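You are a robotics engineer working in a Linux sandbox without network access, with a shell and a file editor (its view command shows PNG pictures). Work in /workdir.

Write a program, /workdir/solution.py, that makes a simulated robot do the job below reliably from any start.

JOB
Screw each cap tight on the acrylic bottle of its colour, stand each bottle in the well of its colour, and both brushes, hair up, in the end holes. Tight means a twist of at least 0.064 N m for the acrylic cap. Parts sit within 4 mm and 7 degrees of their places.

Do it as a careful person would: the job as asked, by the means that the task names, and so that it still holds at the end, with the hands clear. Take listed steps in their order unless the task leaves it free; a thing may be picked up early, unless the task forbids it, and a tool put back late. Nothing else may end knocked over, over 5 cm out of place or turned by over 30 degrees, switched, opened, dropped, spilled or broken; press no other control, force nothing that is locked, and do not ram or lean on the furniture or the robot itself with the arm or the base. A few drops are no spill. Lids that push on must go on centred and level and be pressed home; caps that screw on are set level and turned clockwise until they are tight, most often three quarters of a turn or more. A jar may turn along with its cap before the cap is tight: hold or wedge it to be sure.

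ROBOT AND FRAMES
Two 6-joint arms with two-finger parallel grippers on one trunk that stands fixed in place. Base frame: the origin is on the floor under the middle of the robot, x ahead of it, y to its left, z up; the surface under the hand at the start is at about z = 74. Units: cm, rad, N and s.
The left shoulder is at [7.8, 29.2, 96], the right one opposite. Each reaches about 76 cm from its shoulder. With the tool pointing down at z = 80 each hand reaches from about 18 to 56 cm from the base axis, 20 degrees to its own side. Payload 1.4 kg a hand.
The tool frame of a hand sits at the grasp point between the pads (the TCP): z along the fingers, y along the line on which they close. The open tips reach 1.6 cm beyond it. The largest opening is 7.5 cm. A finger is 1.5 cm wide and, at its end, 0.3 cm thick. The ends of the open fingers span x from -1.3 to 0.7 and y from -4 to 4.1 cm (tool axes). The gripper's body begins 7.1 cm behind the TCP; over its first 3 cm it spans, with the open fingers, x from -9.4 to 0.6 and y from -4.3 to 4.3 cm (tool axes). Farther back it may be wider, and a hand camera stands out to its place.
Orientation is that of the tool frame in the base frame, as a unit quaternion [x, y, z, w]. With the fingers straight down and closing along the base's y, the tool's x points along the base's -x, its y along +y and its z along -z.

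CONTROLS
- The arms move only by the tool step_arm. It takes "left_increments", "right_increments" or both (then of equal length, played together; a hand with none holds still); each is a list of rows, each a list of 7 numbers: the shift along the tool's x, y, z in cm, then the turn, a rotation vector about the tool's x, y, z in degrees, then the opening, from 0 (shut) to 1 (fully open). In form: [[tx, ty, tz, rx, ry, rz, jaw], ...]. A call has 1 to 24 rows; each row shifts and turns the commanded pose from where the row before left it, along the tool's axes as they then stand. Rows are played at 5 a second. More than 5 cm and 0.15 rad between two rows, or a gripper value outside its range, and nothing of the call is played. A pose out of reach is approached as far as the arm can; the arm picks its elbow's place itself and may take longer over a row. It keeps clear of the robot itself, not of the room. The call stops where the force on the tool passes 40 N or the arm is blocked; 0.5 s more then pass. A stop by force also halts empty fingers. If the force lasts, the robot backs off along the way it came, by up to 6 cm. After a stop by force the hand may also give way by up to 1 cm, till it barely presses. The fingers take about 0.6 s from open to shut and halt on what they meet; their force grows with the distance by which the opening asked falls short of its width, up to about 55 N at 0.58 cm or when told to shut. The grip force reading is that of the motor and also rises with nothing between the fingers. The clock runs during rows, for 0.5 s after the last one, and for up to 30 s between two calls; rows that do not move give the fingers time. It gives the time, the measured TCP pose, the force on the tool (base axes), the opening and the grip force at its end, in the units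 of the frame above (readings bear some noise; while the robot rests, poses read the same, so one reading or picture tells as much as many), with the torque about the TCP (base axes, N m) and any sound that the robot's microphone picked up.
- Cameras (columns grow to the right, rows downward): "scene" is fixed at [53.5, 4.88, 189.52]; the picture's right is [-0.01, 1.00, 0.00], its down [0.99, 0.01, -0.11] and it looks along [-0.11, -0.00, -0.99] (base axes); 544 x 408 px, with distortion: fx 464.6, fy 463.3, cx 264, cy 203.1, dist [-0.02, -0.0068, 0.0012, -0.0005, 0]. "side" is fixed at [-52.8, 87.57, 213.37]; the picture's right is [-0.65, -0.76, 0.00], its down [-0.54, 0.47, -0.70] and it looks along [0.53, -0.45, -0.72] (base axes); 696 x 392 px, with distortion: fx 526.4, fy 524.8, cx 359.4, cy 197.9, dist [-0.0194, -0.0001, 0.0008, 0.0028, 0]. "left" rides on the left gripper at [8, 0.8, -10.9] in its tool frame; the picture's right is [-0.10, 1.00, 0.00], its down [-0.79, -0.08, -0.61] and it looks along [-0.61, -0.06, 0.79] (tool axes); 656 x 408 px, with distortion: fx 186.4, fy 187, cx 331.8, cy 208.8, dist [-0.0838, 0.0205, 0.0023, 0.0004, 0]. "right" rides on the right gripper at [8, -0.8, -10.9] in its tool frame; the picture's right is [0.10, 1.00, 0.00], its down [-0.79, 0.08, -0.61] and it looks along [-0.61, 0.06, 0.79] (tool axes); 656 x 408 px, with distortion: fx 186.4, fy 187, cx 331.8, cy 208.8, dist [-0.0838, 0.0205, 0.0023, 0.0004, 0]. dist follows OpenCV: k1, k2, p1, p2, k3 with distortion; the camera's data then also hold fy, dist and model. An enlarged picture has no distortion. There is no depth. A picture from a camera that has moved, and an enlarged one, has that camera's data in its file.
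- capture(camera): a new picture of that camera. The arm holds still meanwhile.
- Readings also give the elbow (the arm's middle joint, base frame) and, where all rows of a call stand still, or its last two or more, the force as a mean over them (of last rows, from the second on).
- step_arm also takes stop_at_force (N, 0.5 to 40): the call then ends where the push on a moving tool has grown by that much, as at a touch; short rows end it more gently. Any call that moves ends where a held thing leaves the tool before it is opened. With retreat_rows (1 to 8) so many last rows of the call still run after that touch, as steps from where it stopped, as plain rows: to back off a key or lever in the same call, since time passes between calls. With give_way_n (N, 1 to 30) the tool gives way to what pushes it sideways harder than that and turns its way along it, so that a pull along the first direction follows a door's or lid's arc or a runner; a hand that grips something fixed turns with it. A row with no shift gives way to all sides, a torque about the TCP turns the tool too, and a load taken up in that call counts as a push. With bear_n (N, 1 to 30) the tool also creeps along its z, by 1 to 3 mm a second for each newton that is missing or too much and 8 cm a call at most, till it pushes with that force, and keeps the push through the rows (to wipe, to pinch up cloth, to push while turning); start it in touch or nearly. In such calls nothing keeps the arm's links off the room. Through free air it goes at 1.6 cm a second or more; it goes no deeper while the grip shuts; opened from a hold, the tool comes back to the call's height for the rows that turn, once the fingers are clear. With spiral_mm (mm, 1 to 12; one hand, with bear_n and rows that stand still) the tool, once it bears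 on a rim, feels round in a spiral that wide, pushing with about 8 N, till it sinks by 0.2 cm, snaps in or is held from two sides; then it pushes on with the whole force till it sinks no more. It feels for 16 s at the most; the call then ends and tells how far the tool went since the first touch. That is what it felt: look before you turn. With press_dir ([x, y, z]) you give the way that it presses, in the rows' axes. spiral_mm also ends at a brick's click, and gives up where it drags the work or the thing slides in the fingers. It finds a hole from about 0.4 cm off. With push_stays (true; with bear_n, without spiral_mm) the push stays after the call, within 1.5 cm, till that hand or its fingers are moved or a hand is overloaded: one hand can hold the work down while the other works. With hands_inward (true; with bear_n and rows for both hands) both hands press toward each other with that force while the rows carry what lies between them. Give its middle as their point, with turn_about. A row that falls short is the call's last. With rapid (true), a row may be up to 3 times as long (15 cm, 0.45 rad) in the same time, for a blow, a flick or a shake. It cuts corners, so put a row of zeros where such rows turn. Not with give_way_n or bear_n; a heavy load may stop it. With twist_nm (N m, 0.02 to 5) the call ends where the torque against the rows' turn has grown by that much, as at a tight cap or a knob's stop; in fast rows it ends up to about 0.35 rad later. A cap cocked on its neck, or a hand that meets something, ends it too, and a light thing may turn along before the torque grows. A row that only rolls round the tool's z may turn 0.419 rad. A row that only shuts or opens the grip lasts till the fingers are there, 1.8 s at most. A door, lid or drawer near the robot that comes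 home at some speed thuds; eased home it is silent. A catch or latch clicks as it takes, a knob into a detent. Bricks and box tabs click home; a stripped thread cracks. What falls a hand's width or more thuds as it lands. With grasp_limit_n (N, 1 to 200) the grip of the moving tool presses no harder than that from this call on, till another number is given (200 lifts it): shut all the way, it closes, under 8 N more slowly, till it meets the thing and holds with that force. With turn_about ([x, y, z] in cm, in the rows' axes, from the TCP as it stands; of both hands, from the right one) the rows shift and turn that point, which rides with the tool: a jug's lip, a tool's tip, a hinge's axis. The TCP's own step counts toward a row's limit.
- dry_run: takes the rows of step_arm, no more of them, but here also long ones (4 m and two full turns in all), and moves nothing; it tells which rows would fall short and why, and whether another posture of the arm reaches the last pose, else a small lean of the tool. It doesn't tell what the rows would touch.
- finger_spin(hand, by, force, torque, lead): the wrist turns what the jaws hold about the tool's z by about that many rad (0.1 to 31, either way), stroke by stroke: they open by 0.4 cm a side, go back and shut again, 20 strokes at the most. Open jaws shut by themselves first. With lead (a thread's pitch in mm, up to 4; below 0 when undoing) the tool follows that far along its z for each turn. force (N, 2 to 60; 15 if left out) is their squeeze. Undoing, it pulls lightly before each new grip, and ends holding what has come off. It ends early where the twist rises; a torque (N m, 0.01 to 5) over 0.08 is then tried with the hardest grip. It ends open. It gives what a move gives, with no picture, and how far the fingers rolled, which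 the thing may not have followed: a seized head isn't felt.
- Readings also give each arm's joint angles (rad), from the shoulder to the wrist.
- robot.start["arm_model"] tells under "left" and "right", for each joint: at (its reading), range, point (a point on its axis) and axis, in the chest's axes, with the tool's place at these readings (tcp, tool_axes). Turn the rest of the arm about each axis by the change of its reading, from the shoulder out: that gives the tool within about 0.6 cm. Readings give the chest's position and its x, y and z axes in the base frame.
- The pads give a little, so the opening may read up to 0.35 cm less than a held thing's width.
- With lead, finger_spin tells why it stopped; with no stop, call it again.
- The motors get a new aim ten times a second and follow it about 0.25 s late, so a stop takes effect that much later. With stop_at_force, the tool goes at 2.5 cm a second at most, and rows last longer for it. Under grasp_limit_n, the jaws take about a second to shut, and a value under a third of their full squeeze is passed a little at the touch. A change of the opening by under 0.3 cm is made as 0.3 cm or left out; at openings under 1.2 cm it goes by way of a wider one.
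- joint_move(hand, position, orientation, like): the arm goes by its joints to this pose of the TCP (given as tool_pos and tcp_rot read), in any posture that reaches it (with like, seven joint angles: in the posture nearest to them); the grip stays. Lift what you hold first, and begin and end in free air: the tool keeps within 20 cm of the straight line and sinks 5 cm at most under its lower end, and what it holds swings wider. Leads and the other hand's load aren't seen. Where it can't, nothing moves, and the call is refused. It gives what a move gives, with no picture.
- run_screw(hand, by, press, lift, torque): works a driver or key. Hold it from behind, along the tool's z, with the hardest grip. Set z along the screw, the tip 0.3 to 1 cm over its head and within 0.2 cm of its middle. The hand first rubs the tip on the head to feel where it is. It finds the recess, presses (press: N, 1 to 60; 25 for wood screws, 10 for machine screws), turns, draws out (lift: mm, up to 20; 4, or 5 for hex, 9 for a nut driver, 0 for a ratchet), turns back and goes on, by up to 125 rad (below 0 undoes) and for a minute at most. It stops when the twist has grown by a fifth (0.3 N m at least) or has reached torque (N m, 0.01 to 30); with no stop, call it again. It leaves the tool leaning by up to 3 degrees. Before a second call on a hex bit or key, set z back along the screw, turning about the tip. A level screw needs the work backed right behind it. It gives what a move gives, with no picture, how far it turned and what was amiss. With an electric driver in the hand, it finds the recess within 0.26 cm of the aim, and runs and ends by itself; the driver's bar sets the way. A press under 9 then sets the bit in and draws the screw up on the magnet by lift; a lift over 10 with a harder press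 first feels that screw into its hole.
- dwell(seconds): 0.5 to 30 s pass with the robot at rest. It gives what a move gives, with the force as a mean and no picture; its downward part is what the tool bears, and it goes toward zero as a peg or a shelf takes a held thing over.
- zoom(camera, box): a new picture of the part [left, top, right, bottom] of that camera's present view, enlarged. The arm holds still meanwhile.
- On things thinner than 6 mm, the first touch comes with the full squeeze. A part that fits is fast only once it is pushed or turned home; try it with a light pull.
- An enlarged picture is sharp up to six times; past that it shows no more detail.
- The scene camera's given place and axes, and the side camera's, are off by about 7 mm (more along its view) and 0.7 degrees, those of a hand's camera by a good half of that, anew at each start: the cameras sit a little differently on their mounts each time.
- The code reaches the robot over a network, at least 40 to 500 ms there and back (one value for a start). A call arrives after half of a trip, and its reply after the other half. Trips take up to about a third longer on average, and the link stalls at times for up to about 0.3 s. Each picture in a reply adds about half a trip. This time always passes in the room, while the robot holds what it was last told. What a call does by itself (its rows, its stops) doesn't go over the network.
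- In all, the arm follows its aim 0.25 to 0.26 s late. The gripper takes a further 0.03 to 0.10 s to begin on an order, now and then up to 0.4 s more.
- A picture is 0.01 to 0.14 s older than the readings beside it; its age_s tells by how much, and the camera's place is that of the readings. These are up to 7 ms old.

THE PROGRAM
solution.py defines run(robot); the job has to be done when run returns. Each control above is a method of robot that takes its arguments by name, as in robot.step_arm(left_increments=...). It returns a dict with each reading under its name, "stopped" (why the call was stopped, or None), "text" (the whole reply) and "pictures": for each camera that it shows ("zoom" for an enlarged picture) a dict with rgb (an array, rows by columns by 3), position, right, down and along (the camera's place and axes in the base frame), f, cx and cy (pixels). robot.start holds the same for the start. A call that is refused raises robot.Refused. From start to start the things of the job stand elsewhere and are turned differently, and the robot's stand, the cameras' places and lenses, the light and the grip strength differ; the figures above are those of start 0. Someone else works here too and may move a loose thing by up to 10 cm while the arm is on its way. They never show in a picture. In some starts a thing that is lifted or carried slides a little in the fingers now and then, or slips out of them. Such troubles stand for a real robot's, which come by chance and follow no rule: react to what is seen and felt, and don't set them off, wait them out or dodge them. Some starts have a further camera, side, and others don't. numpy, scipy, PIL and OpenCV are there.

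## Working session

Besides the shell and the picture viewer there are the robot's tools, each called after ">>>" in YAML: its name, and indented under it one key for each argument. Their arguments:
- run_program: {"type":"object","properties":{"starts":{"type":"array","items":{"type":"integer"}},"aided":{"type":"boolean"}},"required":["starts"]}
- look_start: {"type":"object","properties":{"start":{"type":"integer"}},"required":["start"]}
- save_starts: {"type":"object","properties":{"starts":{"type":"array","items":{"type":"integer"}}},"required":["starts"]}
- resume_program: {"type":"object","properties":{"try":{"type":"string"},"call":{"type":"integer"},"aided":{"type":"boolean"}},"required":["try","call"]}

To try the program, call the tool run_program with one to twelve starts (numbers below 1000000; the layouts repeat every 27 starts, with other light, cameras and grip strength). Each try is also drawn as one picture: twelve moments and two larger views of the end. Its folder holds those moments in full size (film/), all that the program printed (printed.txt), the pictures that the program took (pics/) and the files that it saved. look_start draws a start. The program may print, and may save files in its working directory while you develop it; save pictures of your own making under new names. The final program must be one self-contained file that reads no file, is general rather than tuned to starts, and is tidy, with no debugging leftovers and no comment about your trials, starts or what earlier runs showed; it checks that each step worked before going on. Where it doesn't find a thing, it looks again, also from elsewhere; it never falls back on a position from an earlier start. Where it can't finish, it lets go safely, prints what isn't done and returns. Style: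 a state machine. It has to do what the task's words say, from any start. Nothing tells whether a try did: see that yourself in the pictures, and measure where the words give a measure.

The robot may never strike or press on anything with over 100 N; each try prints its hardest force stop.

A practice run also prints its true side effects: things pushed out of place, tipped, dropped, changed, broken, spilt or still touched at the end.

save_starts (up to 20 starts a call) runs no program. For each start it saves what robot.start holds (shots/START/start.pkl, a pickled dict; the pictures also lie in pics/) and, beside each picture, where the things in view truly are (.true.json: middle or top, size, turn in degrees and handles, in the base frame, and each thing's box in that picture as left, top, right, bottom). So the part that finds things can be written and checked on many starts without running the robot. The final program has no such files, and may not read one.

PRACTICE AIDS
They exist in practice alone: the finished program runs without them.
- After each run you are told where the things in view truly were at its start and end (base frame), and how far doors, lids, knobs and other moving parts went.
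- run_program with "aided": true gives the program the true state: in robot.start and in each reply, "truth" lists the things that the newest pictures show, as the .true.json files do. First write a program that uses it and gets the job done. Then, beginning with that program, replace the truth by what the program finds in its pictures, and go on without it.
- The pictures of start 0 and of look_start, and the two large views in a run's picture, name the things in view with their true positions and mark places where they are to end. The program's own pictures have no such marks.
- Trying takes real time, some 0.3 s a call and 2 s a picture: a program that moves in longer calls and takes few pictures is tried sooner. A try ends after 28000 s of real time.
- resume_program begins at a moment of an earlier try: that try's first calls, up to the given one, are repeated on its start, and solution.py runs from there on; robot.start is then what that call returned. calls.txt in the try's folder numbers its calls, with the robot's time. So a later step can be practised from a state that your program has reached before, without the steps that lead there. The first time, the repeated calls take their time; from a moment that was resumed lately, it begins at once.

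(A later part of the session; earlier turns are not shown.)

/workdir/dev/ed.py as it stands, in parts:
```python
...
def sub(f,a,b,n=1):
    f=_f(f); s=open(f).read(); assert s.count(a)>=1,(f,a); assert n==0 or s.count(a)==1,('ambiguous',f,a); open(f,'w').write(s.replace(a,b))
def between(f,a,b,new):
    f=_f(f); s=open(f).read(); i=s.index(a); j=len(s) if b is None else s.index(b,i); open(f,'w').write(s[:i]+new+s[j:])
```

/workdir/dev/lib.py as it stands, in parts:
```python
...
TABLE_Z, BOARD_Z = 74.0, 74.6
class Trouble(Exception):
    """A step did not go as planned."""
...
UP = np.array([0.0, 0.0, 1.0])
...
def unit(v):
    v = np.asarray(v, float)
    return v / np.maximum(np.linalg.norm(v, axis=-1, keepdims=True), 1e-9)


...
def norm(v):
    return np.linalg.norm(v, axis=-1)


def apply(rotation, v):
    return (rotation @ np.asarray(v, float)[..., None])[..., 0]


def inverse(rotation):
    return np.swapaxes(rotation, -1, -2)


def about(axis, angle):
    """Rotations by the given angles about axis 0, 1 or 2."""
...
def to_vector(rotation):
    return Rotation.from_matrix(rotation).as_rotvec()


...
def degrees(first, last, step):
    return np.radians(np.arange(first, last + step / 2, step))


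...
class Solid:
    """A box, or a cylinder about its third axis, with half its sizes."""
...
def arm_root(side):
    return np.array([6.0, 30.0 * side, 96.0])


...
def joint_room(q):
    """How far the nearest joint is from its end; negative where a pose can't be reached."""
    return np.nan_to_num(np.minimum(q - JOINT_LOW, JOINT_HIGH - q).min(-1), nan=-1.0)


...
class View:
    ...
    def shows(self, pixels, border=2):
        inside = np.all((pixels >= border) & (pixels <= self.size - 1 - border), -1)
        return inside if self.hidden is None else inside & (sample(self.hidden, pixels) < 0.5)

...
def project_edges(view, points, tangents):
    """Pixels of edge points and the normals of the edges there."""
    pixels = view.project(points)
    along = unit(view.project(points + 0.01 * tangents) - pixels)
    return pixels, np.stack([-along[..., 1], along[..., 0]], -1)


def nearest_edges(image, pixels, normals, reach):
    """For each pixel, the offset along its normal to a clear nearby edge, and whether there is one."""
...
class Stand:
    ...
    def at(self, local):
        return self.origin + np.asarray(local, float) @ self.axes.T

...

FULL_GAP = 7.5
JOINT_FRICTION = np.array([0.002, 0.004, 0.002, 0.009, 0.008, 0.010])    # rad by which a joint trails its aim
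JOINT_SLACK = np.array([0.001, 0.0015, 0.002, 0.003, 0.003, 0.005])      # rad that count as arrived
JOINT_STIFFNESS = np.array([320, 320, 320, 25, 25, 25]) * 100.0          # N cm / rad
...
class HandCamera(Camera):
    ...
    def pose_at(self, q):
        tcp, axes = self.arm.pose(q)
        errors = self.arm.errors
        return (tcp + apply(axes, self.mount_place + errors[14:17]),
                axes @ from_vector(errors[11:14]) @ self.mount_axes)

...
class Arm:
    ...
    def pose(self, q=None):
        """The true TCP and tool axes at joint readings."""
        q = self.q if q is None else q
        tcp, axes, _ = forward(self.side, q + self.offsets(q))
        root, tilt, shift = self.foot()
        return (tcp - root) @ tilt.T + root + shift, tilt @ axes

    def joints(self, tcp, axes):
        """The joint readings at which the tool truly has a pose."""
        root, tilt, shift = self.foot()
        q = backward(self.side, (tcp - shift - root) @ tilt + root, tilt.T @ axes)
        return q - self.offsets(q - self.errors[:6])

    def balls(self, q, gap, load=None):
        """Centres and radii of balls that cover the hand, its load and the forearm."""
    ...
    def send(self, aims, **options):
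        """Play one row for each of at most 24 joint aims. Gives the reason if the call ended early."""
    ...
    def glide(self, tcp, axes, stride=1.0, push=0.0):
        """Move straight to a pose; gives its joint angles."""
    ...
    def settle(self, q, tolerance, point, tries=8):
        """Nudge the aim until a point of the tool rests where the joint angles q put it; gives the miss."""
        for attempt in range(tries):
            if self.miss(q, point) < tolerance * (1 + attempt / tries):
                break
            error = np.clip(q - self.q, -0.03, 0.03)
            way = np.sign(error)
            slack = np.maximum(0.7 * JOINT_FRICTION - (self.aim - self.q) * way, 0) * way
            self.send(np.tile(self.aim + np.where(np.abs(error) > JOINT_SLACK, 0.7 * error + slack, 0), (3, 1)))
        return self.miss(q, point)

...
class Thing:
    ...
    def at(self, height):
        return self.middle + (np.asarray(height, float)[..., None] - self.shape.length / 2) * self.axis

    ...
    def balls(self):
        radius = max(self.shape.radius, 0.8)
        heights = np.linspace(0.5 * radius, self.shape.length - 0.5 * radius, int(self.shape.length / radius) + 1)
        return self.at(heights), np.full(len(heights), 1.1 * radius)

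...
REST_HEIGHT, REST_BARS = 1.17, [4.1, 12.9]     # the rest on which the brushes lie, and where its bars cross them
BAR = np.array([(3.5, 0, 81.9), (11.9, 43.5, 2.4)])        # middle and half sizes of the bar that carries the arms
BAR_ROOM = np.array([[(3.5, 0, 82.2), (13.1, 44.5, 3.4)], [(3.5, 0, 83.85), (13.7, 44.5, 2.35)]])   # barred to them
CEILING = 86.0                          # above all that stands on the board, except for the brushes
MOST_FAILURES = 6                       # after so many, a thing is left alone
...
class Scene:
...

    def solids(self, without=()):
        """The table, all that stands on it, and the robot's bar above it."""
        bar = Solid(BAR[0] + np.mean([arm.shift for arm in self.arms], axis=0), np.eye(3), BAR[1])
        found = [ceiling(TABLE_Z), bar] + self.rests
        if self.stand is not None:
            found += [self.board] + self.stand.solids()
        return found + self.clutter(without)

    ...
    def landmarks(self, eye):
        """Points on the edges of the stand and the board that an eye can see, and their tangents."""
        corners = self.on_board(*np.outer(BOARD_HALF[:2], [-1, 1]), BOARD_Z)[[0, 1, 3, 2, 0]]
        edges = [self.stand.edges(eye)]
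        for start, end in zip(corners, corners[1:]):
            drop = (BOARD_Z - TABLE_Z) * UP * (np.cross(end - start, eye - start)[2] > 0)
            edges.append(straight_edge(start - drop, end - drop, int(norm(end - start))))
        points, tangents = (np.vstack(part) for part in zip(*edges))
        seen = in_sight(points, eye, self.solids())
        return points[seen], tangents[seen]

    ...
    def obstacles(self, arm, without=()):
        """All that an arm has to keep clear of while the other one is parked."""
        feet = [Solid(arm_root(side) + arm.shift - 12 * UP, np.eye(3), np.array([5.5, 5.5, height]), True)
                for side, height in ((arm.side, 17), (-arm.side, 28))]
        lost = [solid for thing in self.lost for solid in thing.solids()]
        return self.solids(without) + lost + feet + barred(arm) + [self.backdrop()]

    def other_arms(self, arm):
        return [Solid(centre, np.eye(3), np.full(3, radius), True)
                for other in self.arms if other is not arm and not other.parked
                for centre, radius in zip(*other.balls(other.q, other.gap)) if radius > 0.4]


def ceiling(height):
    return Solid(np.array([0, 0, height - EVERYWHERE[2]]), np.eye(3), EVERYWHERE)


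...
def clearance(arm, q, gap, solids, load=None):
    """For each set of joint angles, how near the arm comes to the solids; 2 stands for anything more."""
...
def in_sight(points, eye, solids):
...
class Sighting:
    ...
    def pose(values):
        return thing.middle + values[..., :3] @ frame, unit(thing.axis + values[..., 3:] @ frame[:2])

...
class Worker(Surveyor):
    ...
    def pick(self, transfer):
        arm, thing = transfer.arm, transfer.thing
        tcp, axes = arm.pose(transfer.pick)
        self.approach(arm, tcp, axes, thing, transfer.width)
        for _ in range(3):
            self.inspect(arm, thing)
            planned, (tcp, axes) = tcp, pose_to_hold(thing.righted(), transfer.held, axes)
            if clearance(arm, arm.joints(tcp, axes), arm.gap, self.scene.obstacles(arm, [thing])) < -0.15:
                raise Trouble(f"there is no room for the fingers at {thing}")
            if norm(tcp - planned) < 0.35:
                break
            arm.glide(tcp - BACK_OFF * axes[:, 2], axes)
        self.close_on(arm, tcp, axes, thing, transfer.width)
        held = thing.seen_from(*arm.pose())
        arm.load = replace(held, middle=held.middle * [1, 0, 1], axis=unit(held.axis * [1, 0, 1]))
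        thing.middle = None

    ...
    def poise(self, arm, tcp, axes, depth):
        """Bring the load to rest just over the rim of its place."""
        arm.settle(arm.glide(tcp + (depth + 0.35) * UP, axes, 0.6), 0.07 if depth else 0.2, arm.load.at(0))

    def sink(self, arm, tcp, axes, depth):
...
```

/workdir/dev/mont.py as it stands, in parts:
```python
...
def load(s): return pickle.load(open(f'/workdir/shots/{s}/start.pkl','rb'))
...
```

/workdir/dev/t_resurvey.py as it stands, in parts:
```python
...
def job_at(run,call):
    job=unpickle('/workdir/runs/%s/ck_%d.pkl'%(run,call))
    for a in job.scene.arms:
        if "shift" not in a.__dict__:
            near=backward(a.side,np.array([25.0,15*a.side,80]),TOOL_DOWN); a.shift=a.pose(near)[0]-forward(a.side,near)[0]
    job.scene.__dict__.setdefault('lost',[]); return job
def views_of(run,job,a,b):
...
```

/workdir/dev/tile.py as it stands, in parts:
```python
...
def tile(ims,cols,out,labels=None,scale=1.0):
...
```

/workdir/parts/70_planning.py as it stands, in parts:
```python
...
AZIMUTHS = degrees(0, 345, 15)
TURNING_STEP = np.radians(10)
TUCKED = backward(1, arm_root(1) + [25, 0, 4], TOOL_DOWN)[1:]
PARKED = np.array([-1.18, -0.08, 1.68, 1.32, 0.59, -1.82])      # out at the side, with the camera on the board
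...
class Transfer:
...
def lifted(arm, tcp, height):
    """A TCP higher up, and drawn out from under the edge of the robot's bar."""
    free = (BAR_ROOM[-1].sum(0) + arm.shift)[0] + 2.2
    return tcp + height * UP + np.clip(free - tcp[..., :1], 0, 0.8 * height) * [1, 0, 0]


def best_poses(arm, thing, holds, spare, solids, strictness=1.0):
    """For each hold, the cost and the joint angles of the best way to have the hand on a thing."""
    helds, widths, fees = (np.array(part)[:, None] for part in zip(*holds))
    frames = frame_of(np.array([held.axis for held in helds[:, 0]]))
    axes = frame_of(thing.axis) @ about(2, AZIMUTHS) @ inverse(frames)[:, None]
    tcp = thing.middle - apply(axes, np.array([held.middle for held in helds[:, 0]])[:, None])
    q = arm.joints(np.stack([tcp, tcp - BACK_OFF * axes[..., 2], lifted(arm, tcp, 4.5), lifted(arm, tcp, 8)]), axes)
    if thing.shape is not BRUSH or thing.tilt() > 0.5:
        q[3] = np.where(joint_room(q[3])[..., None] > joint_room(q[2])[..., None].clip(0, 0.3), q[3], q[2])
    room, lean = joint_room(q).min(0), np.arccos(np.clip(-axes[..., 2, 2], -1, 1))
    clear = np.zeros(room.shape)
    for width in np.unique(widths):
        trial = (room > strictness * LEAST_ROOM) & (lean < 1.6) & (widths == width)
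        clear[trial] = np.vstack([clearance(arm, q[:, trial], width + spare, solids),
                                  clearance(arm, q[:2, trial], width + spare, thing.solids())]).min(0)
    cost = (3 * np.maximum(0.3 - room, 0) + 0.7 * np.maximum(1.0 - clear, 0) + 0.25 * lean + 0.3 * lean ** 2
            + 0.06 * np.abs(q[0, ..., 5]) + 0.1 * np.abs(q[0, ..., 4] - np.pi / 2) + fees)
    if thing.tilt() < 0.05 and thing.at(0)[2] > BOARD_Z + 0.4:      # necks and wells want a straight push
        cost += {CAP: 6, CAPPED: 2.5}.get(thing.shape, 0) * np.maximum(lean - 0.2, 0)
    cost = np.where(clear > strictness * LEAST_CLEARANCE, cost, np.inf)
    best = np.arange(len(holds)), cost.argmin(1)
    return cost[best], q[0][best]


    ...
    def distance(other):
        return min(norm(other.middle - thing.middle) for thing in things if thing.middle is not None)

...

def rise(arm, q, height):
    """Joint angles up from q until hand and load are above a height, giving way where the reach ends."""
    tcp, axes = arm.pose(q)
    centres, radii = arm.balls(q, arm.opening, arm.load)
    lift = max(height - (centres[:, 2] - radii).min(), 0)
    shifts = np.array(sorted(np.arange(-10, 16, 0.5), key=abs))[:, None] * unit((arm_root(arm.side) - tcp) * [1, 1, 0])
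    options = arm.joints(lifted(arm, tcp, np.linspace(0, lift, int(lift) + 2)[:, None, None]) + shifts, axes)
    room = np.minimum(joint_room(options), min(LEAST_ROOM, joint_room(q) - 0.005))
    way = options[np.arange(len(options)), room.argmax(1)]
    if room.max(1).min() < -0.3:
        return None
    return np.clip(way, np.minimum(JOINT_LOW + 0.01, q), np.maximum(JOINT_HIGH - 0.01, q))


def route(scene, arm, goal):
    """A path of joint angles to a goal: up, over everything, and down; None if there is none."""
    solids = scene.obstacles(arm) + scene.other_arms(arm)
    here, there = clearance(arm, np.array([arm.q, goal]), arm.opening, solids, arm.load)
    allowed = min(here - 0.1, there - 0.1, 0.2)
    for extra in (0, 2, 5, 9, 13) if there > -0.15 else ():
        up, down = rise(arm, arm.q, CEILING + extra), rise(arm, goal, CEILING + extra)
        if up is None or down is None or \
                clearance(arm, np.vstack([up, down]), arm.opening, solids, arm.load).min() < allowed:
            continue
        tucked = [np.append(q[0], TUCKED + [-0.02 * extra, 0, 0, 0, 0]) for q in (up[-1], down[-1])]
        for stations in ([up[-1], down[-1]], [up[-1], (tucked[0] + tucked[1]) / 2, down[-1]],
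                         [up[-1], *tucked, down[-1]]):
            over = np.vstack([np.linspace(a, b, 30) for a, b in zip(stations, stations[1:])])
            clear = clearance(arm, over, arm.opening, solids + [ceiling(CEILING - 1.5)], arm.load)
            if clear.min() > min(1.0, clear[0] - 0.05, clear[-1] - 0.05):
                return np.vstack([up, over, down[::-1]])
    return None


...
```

View /workdir/view/a.png

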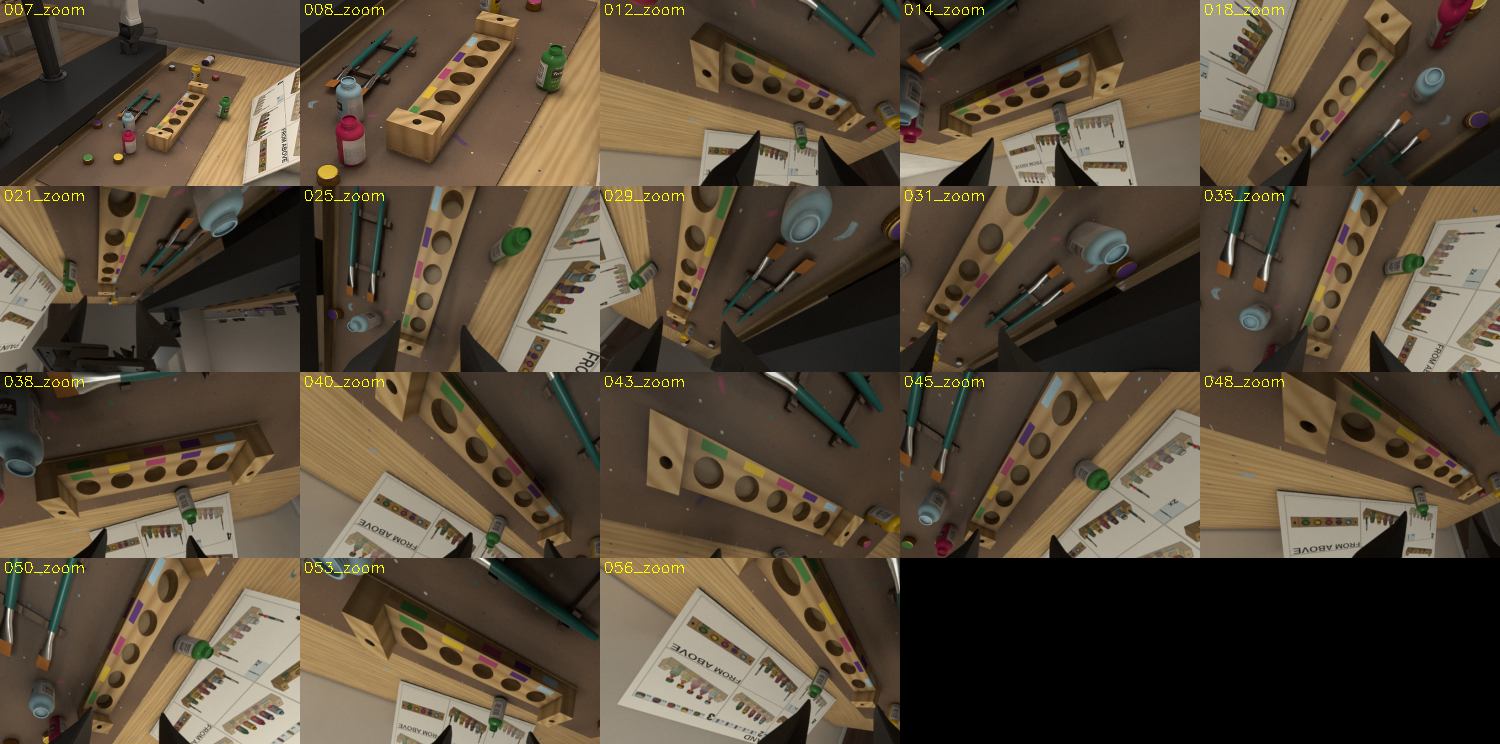

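```bash
cd /workdir; grep "cal " runs/030_start60/log.txt | head -16 | cut -c1-150; for d in runs/030_* runs/029_*; do echo -n "$d "; grep "cal " $d/log.txt | awk '{printf "%s/%s:%s ", substr($2,1,1),$3,$4}' | cut -c1-160; echo; done
```

```text
   cal right 8 2.98 [-1.03  0.77 -0.6  -0.57 -1.7  -1.15] [-0.78  0.37  0.23] [-0.74 -0.78  0.16  0.26 -0.04] [0.39 0.26 0.19]
   cal right 9 2.88 [-0.96  0.67 -0.37 -0.72 -1.72 -1.08] [-0.7   0.35  0.29] [-0.77 -0.74  0.2   0.29 -0.03] [0.37 0.25 0.18]
   cal right 10 2.80 [-1.    0.56 -0.08 -0.91 -1.7  -1.1 ] [-0.67  0.42  0.33] [-0.76 -0.72  0.21  0.3  -0.03] [0.36 0.25 0.14]
   cal right 11 2.88 [-0.91  0.55  0.09 -0.89 -1.76 -0.97] [-0.52  0.43  0.23] [-0.72 -0.83  0.22  0.3  -0.03] [0.32 0.25 0.03]
   cal right 12 2.82 [-0.92  0.58  0.19 -1.02 -1.76 -0.96] [-0.5   0.44  0.29] [-0.72 -0.8   0.22  0.29 -0.04] [0.33 0.27 0.01]
   cal right 13 2.78 [-0.82  0.61  0.17 -1.02 -1.78 -0.86] [-0.43  0.39  0.29] [-0.76 -0.8   0.21  0.31 -0.03] [ 0.32  0.25 -0.03]
   cal right 14 2.71 [-0.82  0.62  0.16 -1.03 -1.78 -0.84] [-0.42  0.37  0.3 ] [-0.76 -0.78  0.21  0.31 -0.03] [ 0.32  0.26 -0.03]
   cal right 15 2.62 [-0.83  0.62  0.15 -1.02 -1.76 -0.84] [-0.43  0.38  0.3 ] [-0.74 -0.78  0.22  0.31 -0.03] [ 0.32  0.26 -0.03]
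   cal right 16 2.55 [-0.82  0.66  0.15 -1.   -1.77 -0.85] [-0.42  0.38  0.28] [-0.72 -0.82  0.21  0.3  -0.03] [ 0.31  0.27 -0.04]
   cal right 8 2.87 [-0.62  1.28 -1.39  0.25 -1.6  -0.7 ] [-0.39  0.19 -0.32] [-0.38 -0.94  0.12  0.22 -0.03] [ 0.22  0.28 -0.17]
   cal right 9 2.80 [-0.6   1.27 -1.26  0.22 -1.69 -0.69] [-0.34  0.23 -0.4 ] [-0.4  -1.06  0.13  0.22 -0.03] [ 0.22  0.28 -0.25]
   cal right 10 2.70 [-0.58  1.24 -1.18  0.28 -1.74 -0.64] [-0.27  0.25 -0.47] [-0.37 -1.16  0.13  0.21 -0.03] [ 0.2   0.28 -0.3 ]
   cal right 11 2.58 [-0.59  1.25 -1.13  0.26 -1.73 -0.65] [-0.27  0.28 -0.5 ] [-0.33 -1.18  0.13  0.21 -0.03] [ 0.19  0.28 -0.33]
   cal right 12 2.50 [-0.59  1.17 -0.91  0.1  -1.74 -0.65] [-0.24  0.3  -0.46] [-0.37 -1.17  0.12  0.21 -0.03] [ 0.2   0.29 -0.35]
   cal left 8 0.90 [-0.21 -0.1   0.23 -0.3  -1.42  3.9 ] [0.08 1.23 0.19] [ 0.39 -0.03  0.21 -0.54  0.01] [-0.28 -0.62  0.06]
   cal left 15 2.43 [-0.2  -0.17  0.34 -0.13 -1.42  3.82] [ 0.18  1.16 -0.14] [ 0.16 -0.22  0.15 -0.58  0.01] [-0.34 -0.63 -0.09]
runs/030_start54 r/8:0.91 l/8:1.05 l/15:1.13 r/13:0.98 l/20:1.08 r/13:0.98 l/24:2.75 r/17:2.28 

runs/030_start55 r/8:0.66 l/8:0.93 l/15:1.04 r/13:1.25 

runs/030_start56 r/8:0.95 l/8:0.90 l/15:1.22 r/13:1.09 

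runs/030_start59 r/8:0.93 l/8:1.02 l/13:1.13 r/15:1.03 

runs/030_start60 r/8:2.98 r/9:2.88 r/10:2.80 r/11:2.88 r/12:2.82 r/13:2.78 r/14:2.71 r/15:2.62 r/16:2.55 r/8:2.87 r/9:2.80 r/10:2.70 r/11:2.58 r/12:2.50 l/8:0.90 l/15:2.43 r/17:

runs/030_start62 r/8:0.88 l/8:0.79 l/15:1.09 r/13:1.03 

runs/030_start63 r/8:0.76 l/8:0.96 l/15:1.17 r/13:1.01 l/22:1.12 r/18:0.99 

runs/030_start64 r/8:0.81 l/8:0.78 l/15:1.27 r/13:0.87 

runs/030_start67 r/8:0.65 l/8:1.05 l/13:1.24 r/15:0.95 l/18:1.27 r/22:0.98 

runs/030_start75 r/8:0.75 l/8:0.91 l/13:1.71 r/15:0.94 l/21:1.43 r/22:0.92 

runs/030_start78 r/8:0.85 l/8:0.88 l/13:1.06 r/15:1.01 l/18:1.05 r/22:0.97 

runs/030_start80 r/8:0.86 l/8:1.09 l/12:1.27 r/15:1.05 l/16:1.24 r/22:1.18 

runs/029_start30 r/8:0.83 l/8:0.82 l/15:1.04 r/13:0.97 l/22:1.03 r/24:1.01 l/24:1.01 r/24:0.99 

runs/029_start31 r/8:0.80 l/8:0.91 l/15:0.99 r/13:0.96 l/22:0.97 r/18:1.08 l/24:0.92 r/23:1.07 l/24:0.91 r/24:1.04 l/24:1.15 r/24:0.99 

runs/029_start33 r/8:1.37 l/8:1.29 l/15:1.60 r/13:2.06 l/22:1.99 r/18:2.41 l/24:2.37 r/23:2.37 l/24:2.54 r/24:2.32 l/24:2.38 r/24:2.08 l/24:2.30 r/24:1.92 l/24:2.24 r/24:1.55 l/

runs/029_start37 r/8:1.13 l/8:0.87 l/15:1.01 r/13:1.09 l/22:1.15 r/18:1.07 l/24:1.27 r/23:1.12 l/24:1.40 r/24:1.12 l/24:1.34 r/24:1.14 l/24:1.23 r/24:1.16 l/24:1.32 r/24:1.06 l/

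runs/029_start41 r/8:0.84 l/8:1.33 l/13:1.30 r/15:1.11 

runs/029_start43 r/8:1.13 l/8:0.91 l/13:1.00 r/15:1.12 

runs/029_start46 r/8:0.75 l/8:0.60 l/15:0.85 r/13:1.02 l/22:0.97 r/18:1.04 l/24:1.06 r/23:1.05 l/24:1.02 r/24:1.08 l/24:1.05 r/24:1.10 l/24:1.29 r/24:1.17 l/24:1.24 r/24:1.12 

runs/029_start52 r/8:0.86 l/8:0.62 l/15:0.92 r/13:0.99 

runs/029_start53 r/8:0.81 l/8:1.08 l/12:1.85 r/15:1.08 l/16:1.97 r/21:1.12 l/20:1.87 r/24:1.20 
```

```bash
cd /workdir; cat dev/t_resurvey.py | head -40; cat > /tmp/a.py <<'E'
import sys; sys.path.insert(0,'/workdir/dev')
from t_resurvey import *
run=sys.argv[1]
job=job_at(run,int(sys.argv[2])); sc=job.scene
for arm in job.worker.arms:
    q, places, axes, cov = (np.array(part) for part in zip(*arm.stations))
    W=np.linalg.inv(np.linalg.cholesky(cov + arm.VIEW_NOISE))
    place, turned = arm.camera.pose_at(q)
    m = np.column_stack([to_vector(turned @ inverse(axes)), place - places])
    for i in range(len(q)): print(arm.name,i,q[i],places[i],'miss',np.degrees(m[i,:3]),m[i,3:],'w %.1f'%np.sqrt(np.mean(apply(W[i],m[i])**2)))
E
python3 /tmp/a.py 030_start60 134
```

```text
import sys,time; sys.path.insert(0,'/workdir/dev')
from t_rec import *
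def job_at(run,call):
    job=unpickle('/workdir/runs/%s/ck_%d.pkl'%(run,call))
    for a in job.scene.arms:
        if "shift" not in a.__dict__:
            near=backward(a.side,np.array([25.0,15*a.side,80]),TOOL_DOWN); a.shift=a.pose(near)[0]-forward(a.side,near)[0]
    job.scene.__dict__.setdefault('lost',[]); return job
def views_of(run,job,a,b):
    w=job.worker; out=[]
    calls=[int(l.split()[0]) for l in open('/workdir/runs/%s/calls.txt'%run) if 'zoom' in l]
    files=sorted(glob.glob('/workdir/runs/%s/pics/*_zoom.png'%run),key=lambda f:int(os.path.basename(f).split('_')[0]))
    for n,f in zip(calls,files):
        if not a<=n<=b: continue
        v=View(pic(f)); v.n=n
        if v.stated_place[2]>150: v.place,v.axes=w.overhead.pose_of(v); locate_camera(job.scene,v,(0.002,0.15),w.rng)
        else:
            arm=max(w.arms,key=lambda a:np.nan_to_num(joint_room(a.camera.joints_of(v)),nan=-9)+0.01*a.side*v.stated_place[1])
            best=None
            for arm in w.arms:
                q=arm.camera.joints_of(v)
                if np.isnan(q).any() or joint_room(q)<0: continue
                u=View(pic(f)); u.n=n; u.place,u.axes=arm.camera.pose_at(q); u.hand=(arm.pose(q),arm.gap); u.hidden=finger_mask(u).astype(np.uint8)
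                c=locate_camera(job.scene,u,(0.012,0.35),w.rng)+0.01*arm.side*v.stated_place[1]
                if best is None or c>best[0]: best=(c,u)
            v=best[1]
        out.append(v)
    return out
left 0 [0.59 0.18 1.84 0.79 1.6  0.  ] [ 25.75  17.13 100.48] miss [ 0.05  0.1  -0.01] [ 0.03 -0.06 -0.03] w 0.7
left 1 [1.04 0.5  1.39 1.36 2.22 1.7 ] [21.18 -6.66 97.86] miss [ 0.05  0.01 -0.11] [-0.05  0.02  0.02] w 0.6
left 2 [ 0.1   0.27  1.82  0.98  0.87 -1.13] [35.12 32.6  95.56] miss [-0.21 -0.09  0.08] [ 0.09  0.06 -0.07] w 1.4
left 3 [0.12 0.1  2.06 0.89 1.33 1.88] [ 38.12  15.18 104.14] miss [-0.13  0.14 -0.17] [-0.1  -0.03 -0.06] w 1.4
left 4 [ 0.98 -0.16  2.31  0.45  2.11  1.02] [15.19  6.32 95.51] miss [ 0.03 -0.01  0.03] [ 0.   -0.01 -0.06] w 0.5
left 5 [ 0.99  0.68  1.25  1.38  1.91 -0.92] [ 33.69   8.58 105.08] miss [ 0.   -0.06 -0.28] [-0.1  -0.09  0.02] w 1.4
left 6 [0.54 0.53 1.29 1.31 1.61 1.5 ] [ 34.91  -0.02 105.09] miss [-0.35 -0.05  0.16] [0.1  0.12 0.13] w 1.9
left 7 [0.08 0.61 1.32 1.29 1.12 0.4 ] [ 36.06  21.42 105.34] miss [ 0.01 -0.11 -0.1 ] [ 0.04 -0.01 -0.03] w 0.8
left 8 [-1.18 -0.08  1.68  1.32  0.59 -1.82] [ 16.31  60.4  108.04] miss [-0.09  0.08 -0.05] [ 0.06 -0.07 -0.08] w 0.7
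left 9 [ 0.92  0.25  1.61  1.36  1.44 -1.23] [ 31.21  15.26 106.06] miss [ 0.03 -0.48  0.14] [-0.15 -0.06 -0.07] w 1.5
left 10 [ 0.4   0.48  1.25  1.38  1.25 -1.8 ] [ 48.22  23.46 104.6 ] miss [-0.15 -0.01 -0.04] [-0.03  0.01 -0.01] w 0.6
left 11 [ 0.53 -0.06  2.01  1.38  1.63 -1.34] [ 28.62  31.71 106.34] miss [0.91 1.16 0.56] [ 0.32 -0.33  0.55] w 5.9
left 12 [ 0.43  0.41  1.65  1.2   1.79 -1.71] [ 44.79  27.7  103.33] miss [-0.02 -0.26  0.08] [-0.04  0.14 -0.01] w 1.4
left 13 [-0.12  0.14  1.95  1.28  1.89 -1.37] [ 29.47  46.78 105.79] miss [-0.09  0.56  0.11] [-0.36  0.07  0.87] w 5.6
left 14 [-0.12  0.39  1.58  1.19  1.84 -1.9 ] [ 43.69  48.58 105.75] miss [-0.06 -0.1  -0.12] [0.35 0.07 0.37] w 2.6
right 0 [0.9  0.45 1.41 0.87 1.64 0.28] [ 24.17  -2.49 101.46] miss [ 0.    0.05 -0.15] [ 0.02  0.03 -0.05] w 0.7
right 1 [1.2  0.76 1.03 1.28 2.26 1.75] [17.62 18.01 95.42] miss [0.   0.03 0.07] [-0.05 -0.09  0.01] w 0.7
right 2 [0.67 0.23 1.91 0.54 1.4  1.79] [ 28.18   4.68 105.06] miss [0.44 0.09 0.26] [-0.02 -0.18 -0.06] w 1.6
right 3 [ 0.48  0.57  1.41  0.92  0.87 -0.67] [ 39.25 -15.52  95.22] miss [ 0.1  -0.12 -0.13] [-0.03 -0.06 -0.02] w 0.9
right 4 [0.7  0.89 0.84 1.37 1.47 1.87] [ 36.82  12.99 102.96] miss [-0.43  0.78 -0.14] [0.18 0.22 0.15] w 3.7
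right 5 [ 0.77  0.13  2.03  0.39  1.21 -1.01] [ 35.91 -12.83  96.37] miss [ 0.16 -0.23  0.27] [-0.12  0.13 -0.09] w 2.2
right 6 [ 0.88  0.76  0.85  1.29  1.33 -1.05] [ 40.04  -2.83 103.31] miss [-0.44  1.86  0.38] [0.73 0.17 0.1 ] w 7.0
right 7 [ 1.28  0.79  1.03  1.17  1.99 -0.89] [ 28.76   5.33 104.29] miss [-0.03 -0.18 -0.05] [-0.19  0.01 -0.09] w 1.5
right 8 [1.12 0.28 1.83 0.47 2.05 1.02] [15.49  6.13 95.41] miss [ 0.13  0.02 -0.19] [ 0.14 -0.03  0.01] w 1.5
right 9 [0.6  0.83 0.94 1.16 1.2  0.42] [ 33.6   -3.7  101.85] miss [ 0.04 -0.03  0.19] [-0.03  0.01  0.01] w 0.8
right 10 [1.07 0.83 0.85 1.21 1.95 0.41] [22.44  5.22 99.88] miss [ 0.05 -0.04 -0.02] [ 0.02 -0.06 -0.02] w 0.5
right 11 [ 0.85 -0.02  2.13  0.34  1.6   0.15] [ 21.   -11.    96.78] miss [ 0.06  0.03 -0.06] [ 0.05  0.05 -0.05] w 0.8
right 12 [-1.18 -0.09  1.68  1.31  0.59 -1.81] [ 16.04 -60.83 108.22] miss [0.13 0.02 0.15] [-0.03  0.07 -0.05] w 0.9
right 13 [-0.15 -0.18  2.09  1.36  1.43 -1.6 ] [ 25.99 -43.92 103.8 ] miss [0.15 0.28 0.19] [-0.62 -0.53  0.73] w 6.3
right 14 [ 0.31  0.4   1.51  1.38  1.82 -1.61] [ 45.17 -30.92 107.17] miss [0.14 0.39 0.23] [ 0.21 -0.2   0.63] w 2.1
right 15 [ 0.88  0.15  1.79  1.32  1.48 -1.21] [ 31.27 -17.25 105.55] miss [ 0.25 -0.56  0.13] [-0.27  0.04 -0.31] w 3.2
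right 16 [ 0.21  0.45  1.52  1.17  1.08 -1.51] [ 44.82 -29.76  97.13] miss [-0.16  0.71 -0.02] [ 0.39 -0.26  0.24] w 4.0
```

```bash
cd /workdir; cat > /tmp/a.py <<'E'
import sys; sys.path.insert(0,'/workdir/dev')
from t_resurvey import *
run='030_start60'
job=job_at(run,134); sc=job.scene
V=views_of(run,job,51,134)
ims=[];labs=[]
for want in ([40.04,-2.83,103.31],[36.82,12.99,102.96],[28.62,31.71,106.34],[29.47,46.78,105.79],[25.99,-43.92,103.8],[44.82,-29.76,97.13]):
    v=min(V,key=lambda v:norm(v.place-want)); p,t=sc.landmarks(v.place)
    print(v.n,v.place-want)
    px,n=project_edges(v,p,t); u=v.shows(px,4)&((p-v.place)@v.axes[:,2]>3); off,found=nearest_edges(v.softened,px,n,3)
    im=np.clip(v.rgb[:,:,::-1]*1.4,0,255).astype(np.uint8).copy()
    for x,ok in zip(px[u],(found&(np.abs(off)<1.3))[u]): cv2.circle(im,tuple(x.round().astype(int)),1,(0,255,0) if ok else (0,0,255),-1)
    ims.append(im); labs.append(str(v.n))
tile(ims,2,'view/a.png',labs)
E
python3 /tmp/a.py
```

```text
Traceback (most recent call last):
  File "/tmp/a.py", line 5, in <module>
    V=views_of(run,job,51,134)
  File "/workdir/dev/t_resurvey.py", line 26, in views_of
    v=best[1]
      ~~~~^^^
TypeError: 'NoneType' object is not subscriptable
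```

View /workdir/view/a.png

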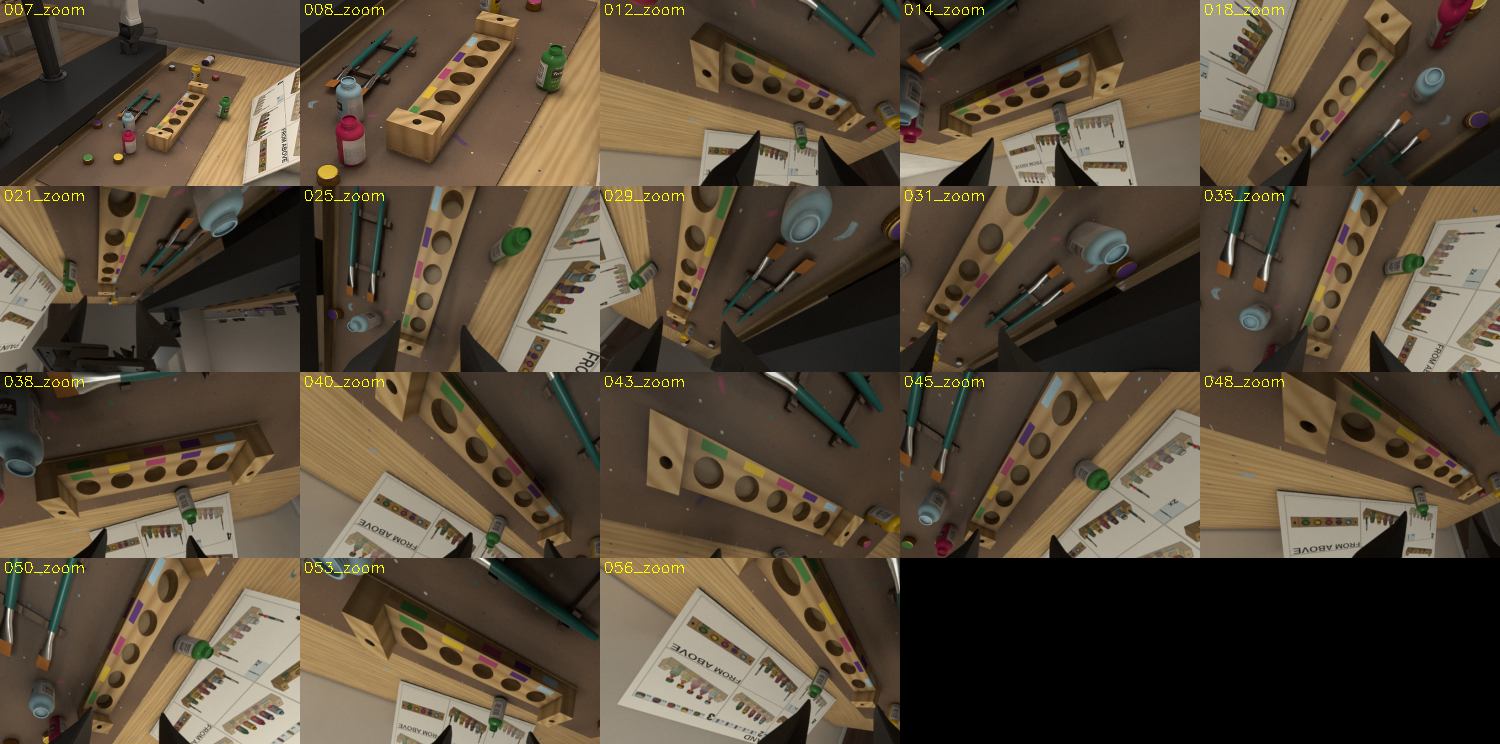

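```bash
cd /workdir; sed -i 's/if v.stated_place\[2\]>150:/if norm(v.stated_place-w.overhead.full.stated_place)<1:/' dev/t_resurvey.py; python3 /tmp/a.py
```

```text
68 [ 0.02 -0.   -0.01]
63 [-0.02  0.01  0.01]
128 [ 0.33 -0.32  0.62]
132 [-0.31  0.02  0.97]
114 [-0.06 -0.05 -0.06]
120 [-0.   -0.01  0.01]
```

View /workdir/view/a.png

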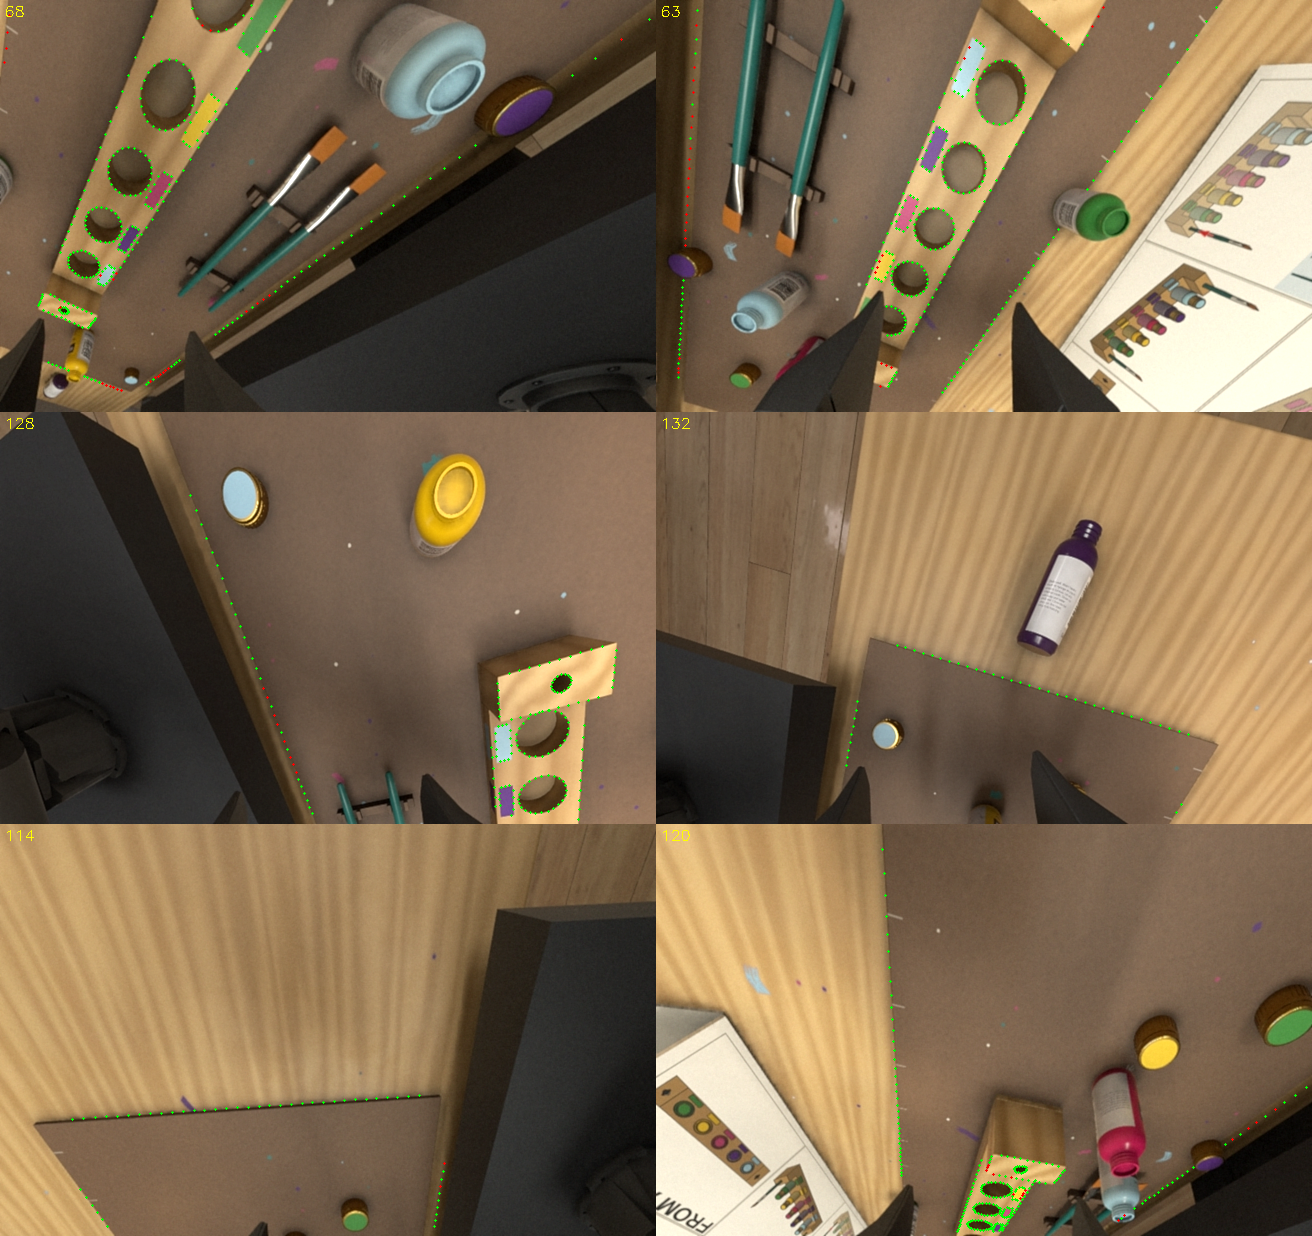

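```bash
cd /workdir; cp -r parts /tmp/parts_030; cat dev/ed.py; cat > /tmp/e.py <<'E'
import sys; sys.path.insert(0,'/workdir/dev')
from ed import *
sub('60','''BAR = np.array([(3.5, 0, 81.9), (11.9, 43.5, 2.4)])        # middle and half sizes of the bar that carries the arms
BAR_ROOM = np.array([[(3.5, 0, 82.2), (13.1, 44.5, 3.4)], [(3.5, 0, 83.85), (13.7, 44.5, 2.35)]])   # barred to them
''','''BAR = np.array([(3.5, 0, 82.2), (12.6, 44.0, 2.9)])        # middle and half sizes round the bar that carries the arms
BAR_ROOM = np.array([[(3.5, 0, 82.2), (13.1, 44.5, 3.4)], [(3.5, 0, 83.85), (13.7, 44.5, 2.35)]])   # barred to them
BAR_SHADOW = 6.0                        # cm from the bar within which the board's edge is too faint to go by
''')
sub('60','''        bar = Solid(BAR[0] + np.mean([arm.shift for arm in self.arms], axis=0), np.eye(3), BAR[1])
        found = [ceiling(TABLE_Z), bar] + self.rests
''','''        found = [ceiling(TABLE_Z), self.bar()] + self.rests
''')
sub('60','''    def solids(self, without=()):
        """The table,''','''    def bar(self):
        return Solid(BAR[0] + np.mean([arm.shift for arm in self.arms], axis=0), np.eye(3), BAR[1])

    def solids(self, without=()):
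        """The table,''')
sub('60','''        seen = in_sight(points, eye, self.solids())
''','''        seen = in_sight(points, eye, self.solids()) & (self.bar().distance(points) > BAR_SHADOW)
''')
sub('70','''        clear[trial] = np.vstack([clearance(arm, q[:, trial], width + spare, solids),
''','''        clear[trial] = np.vstack([clearance(arm, q[:, trial], width + spare, solids),
                                  clearance(arm, q[:1, trial], width - 0.15, solids),
''')
sub('90','''            if clearance(arm, arm.joints(tcp, axes), arm.gap, self.scene.obstacles(arm, [thing])) < -0.15:
''','''            q, solids = arm.joints(tcp, axes), self.scene.obstacles(arm, [thing])
            if min(clearance(arm, q, gap, solids) for gap in (arm.gap, transfer.width)) < -0.15:
''')
sub('40','''            self.send(np.tile(self.aim + np.where(np.abs(error) > JOINT_SLACK, 0.7 * error + slack, 0), (3, 1)))
''','''            aim = self.aim + np.where(np.abs(error) > JOINT_SLACK, 0.7 * error + slack, 0)
            if norm(self.force) > BLOCKING_FORCE or self.send(np.tile(aim, (3, 1))):
                break
''')
sub('40','''FULL_GAP = 7.5
''','''FULL_GAP = 7.5
BLOCKING_FORCE = 24                     # N; more than the joints' friction explains
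''')
sub('90','''        arm.settle(arm.glide(tcp + (depth + 0.35) * UP, axes, 0.6), 0.07 if depth else 0.2, arm.load.at(0))
''','''        if arm.settle(arm.glide(tcp + (depth + 0.35) * UP, axes, 0.6), 0.07 if depth else 0.2, arm.load.at(0)) > 0.8:
            raise Trouble(f"something is in the way of {arm.load}")
''')
between('70','def rise(arm, q, height):','    room = np.minimum(joint_room(options)','''def rise(arm, q, height, drift=DRIFTS[0]):
    """Joint angles up from q, with a drift at first, until hand and load are above a height; None if out of reach."""
    tcp, axes = arm.pose(q)
    centres, radii = arm.balls(q, arm.opening, arm.load)
    lift = max(height - (centres[:, 2] - radii).min(), 0)
    lifts = np.linspace(0, lift, int(lift) + 2)[:, None, None]
    shifts = np.array(sorted(np.arange(-10, 16, 0.5), key=abs))[:, None] * unit((arm_root(arm.side) - tcp) * [1, 1, 0])
    options = arm.joints(lifted(arm, tcp, lifts) + np.minimum(lifts / 3, 1) * drift + shifts, axes)
''')
between('70','def route(scene, arm, goal):','        tucked = [np.append','''def free_rise(arm, q, height, solids, least):
    """A rise that keeps a least clearance from the solids, straight up if possible; None if there is none."""
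    ways = (rise(arm, q, height, drift) for drift in DRIFTS)
    return next((way for way in ways
                 if way is not None and clearance(arm, way, arm.opening, solids, arm.load).min() >= least), None)


def route(scene, arm, goal):
    """A path of joint angles to a goal: up, over everything, and down; None if there is none."""
    solids = scene.obstacles(arm) + scene.other_arms(arm)
    here, there = clearance(arm, np.array([arm.q, goal]), arm.opening, solids, arm.load)
    least = min(here - 0.1, there - 0.1, 0.2)
    for extra in (0, 2, 5, 9, 13) if there > -0.15 else ():
        up, down = (free_rise(arm, q, CEILING + extra, solids, least) for q in (arm.q, goal))
        if up is None or down is None:
            continue
''')
sub('70','''TURNING_STEP = np.radians(10)
''','''DRIFTS = np.vstack([np.zeros(3), 1.5 * about(2, AZIMUTHS[::3])[..., 0]])
TURNING_STEP = np.radians(10)
''')
E
python3 /tmp/e.py; dev/build.sh; sed -n '/^def rise/,/^def viewpoints/p' parts/70_planning.py; cat runs/03*/log.txt runs/029*/log.txt | grep "settle" | awk '{split($2,a,"/"); if (a[1]>0.3) print $2}' | sort | uniq -c | tr '\n' ' '
```

```text
import glob
def _f(f):
    if f.startswith('/'): return f
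    g=glob.glob('/workdir/parts/%s*.py'%f); return g[0] if g else '/workdir/'+f
def sub(f,a,b,n=1):
    f=_f(f); s=open(f).read(); assert s.count(a)>=1,(f,a); assert n==0 or s.count(a)==1,('ambiguous',f,a); open(f,'w').write(s.replace(a,b))
def between(f,a,b,new):
    f=_f(f); s=open(f).read(); i=s.index(a); j=len(s) if b is None else s.index(b,i); open(f,'w').write(s[:i]+new+s[j:])
def rise(arm, q, height, drift=DRIFTS[0]):
    """Joint angles up from q, with a drift at first, until hand and load are above a height; None if out of reach."""
    tcp, axes = arm.pose(q)
    centres, radii = arm.balls(q, arm.opening, arm.load)
    lift = max(height - (centres[:, 2] - radii).min(), 0)
    lifts = np.linspace(0, lift, int(lift) + 2)[:, None, None]
    shifts = np.array(sorted(np.arange(-10, 16, 0.5), key=abs))[:, None] * unit((arm_root(arm.side) - tcp) * [1, 1, 0])
    options = arm.joints(lifted(arm, tcp, lifts) + np.minimum(lifts / 3, 1) * drift + shifts, axes)
    room = np.minimum(joint_room(options), min(LEAST_ROOM, joint_room(q) - 0.005))
    way = options[np.arange(len(options)), room.argmax(1)]
    if room.max(1).min() < -0.3:
        return None
    return np.clip(way, np.minimum(JOINT_LOW + 0.01, q), np.maximum(JOINT_HIGH - 0.01, q))


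def free_rise(arm, q, height, solids, least):
    """A rise that keeps a least clearance from the solids, straight up if possible; None if there is none."""
    ways = (rise(arm, q, height, drift) for drift in DRIFTS)
    return next((way for way in ways
                 if way is not None and clearance(arm, way, arm.opening, solids, arm.load).min() >= least), None)


def route(scene, arm, goal):
    """A path of joint angles to a goal: up, over everything, and down; None if there is none."""
    solids = scene.obstacles(arm) + scene.other_arms(arm)
    here, there = clearance(arm, np.array([arm.q, goal]), arm.opening, solids, arm.load)
    least = min(here - 0.1, there - 0.1, 0.2)
    for extra in (0, 2, 5, 9, 13) if there > -0.15 else ():
        up, down = (free_rise(arm, q, CEILING + extra, solids, least) for q in (arm.q, goal))
        if up is None or down is None:
            continue
        tucked = [np.append(q[0], TUCKED + [-0.02 * extra, 0, 0, 0, 0]) for q in (up[-1], down[-1])]
        for stations in ([up[-1], down[-1]], [up[-1], (tucked[0] + tucked[1]) / 2, down[-1]],
                         [up[-1], *tucked, down[-1]]):
            over = np.vstack([np.linspace(a, b, 30) for a, b in zip(stations, stations[1:])])
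            clear = clearance(arm, over, arm.opening, solids + [ceiling(CEILING - 1.5)], arm.load)
            if clear.min() > min(1.0, clear[0] - 0.05, clear[-1] - 0.05):
                return np.vstack([up, over, down[::-1]])
    return None


def viewpoints(scene, arm, target, distances, steepness, rng):
      1 1.13/0.20 
```

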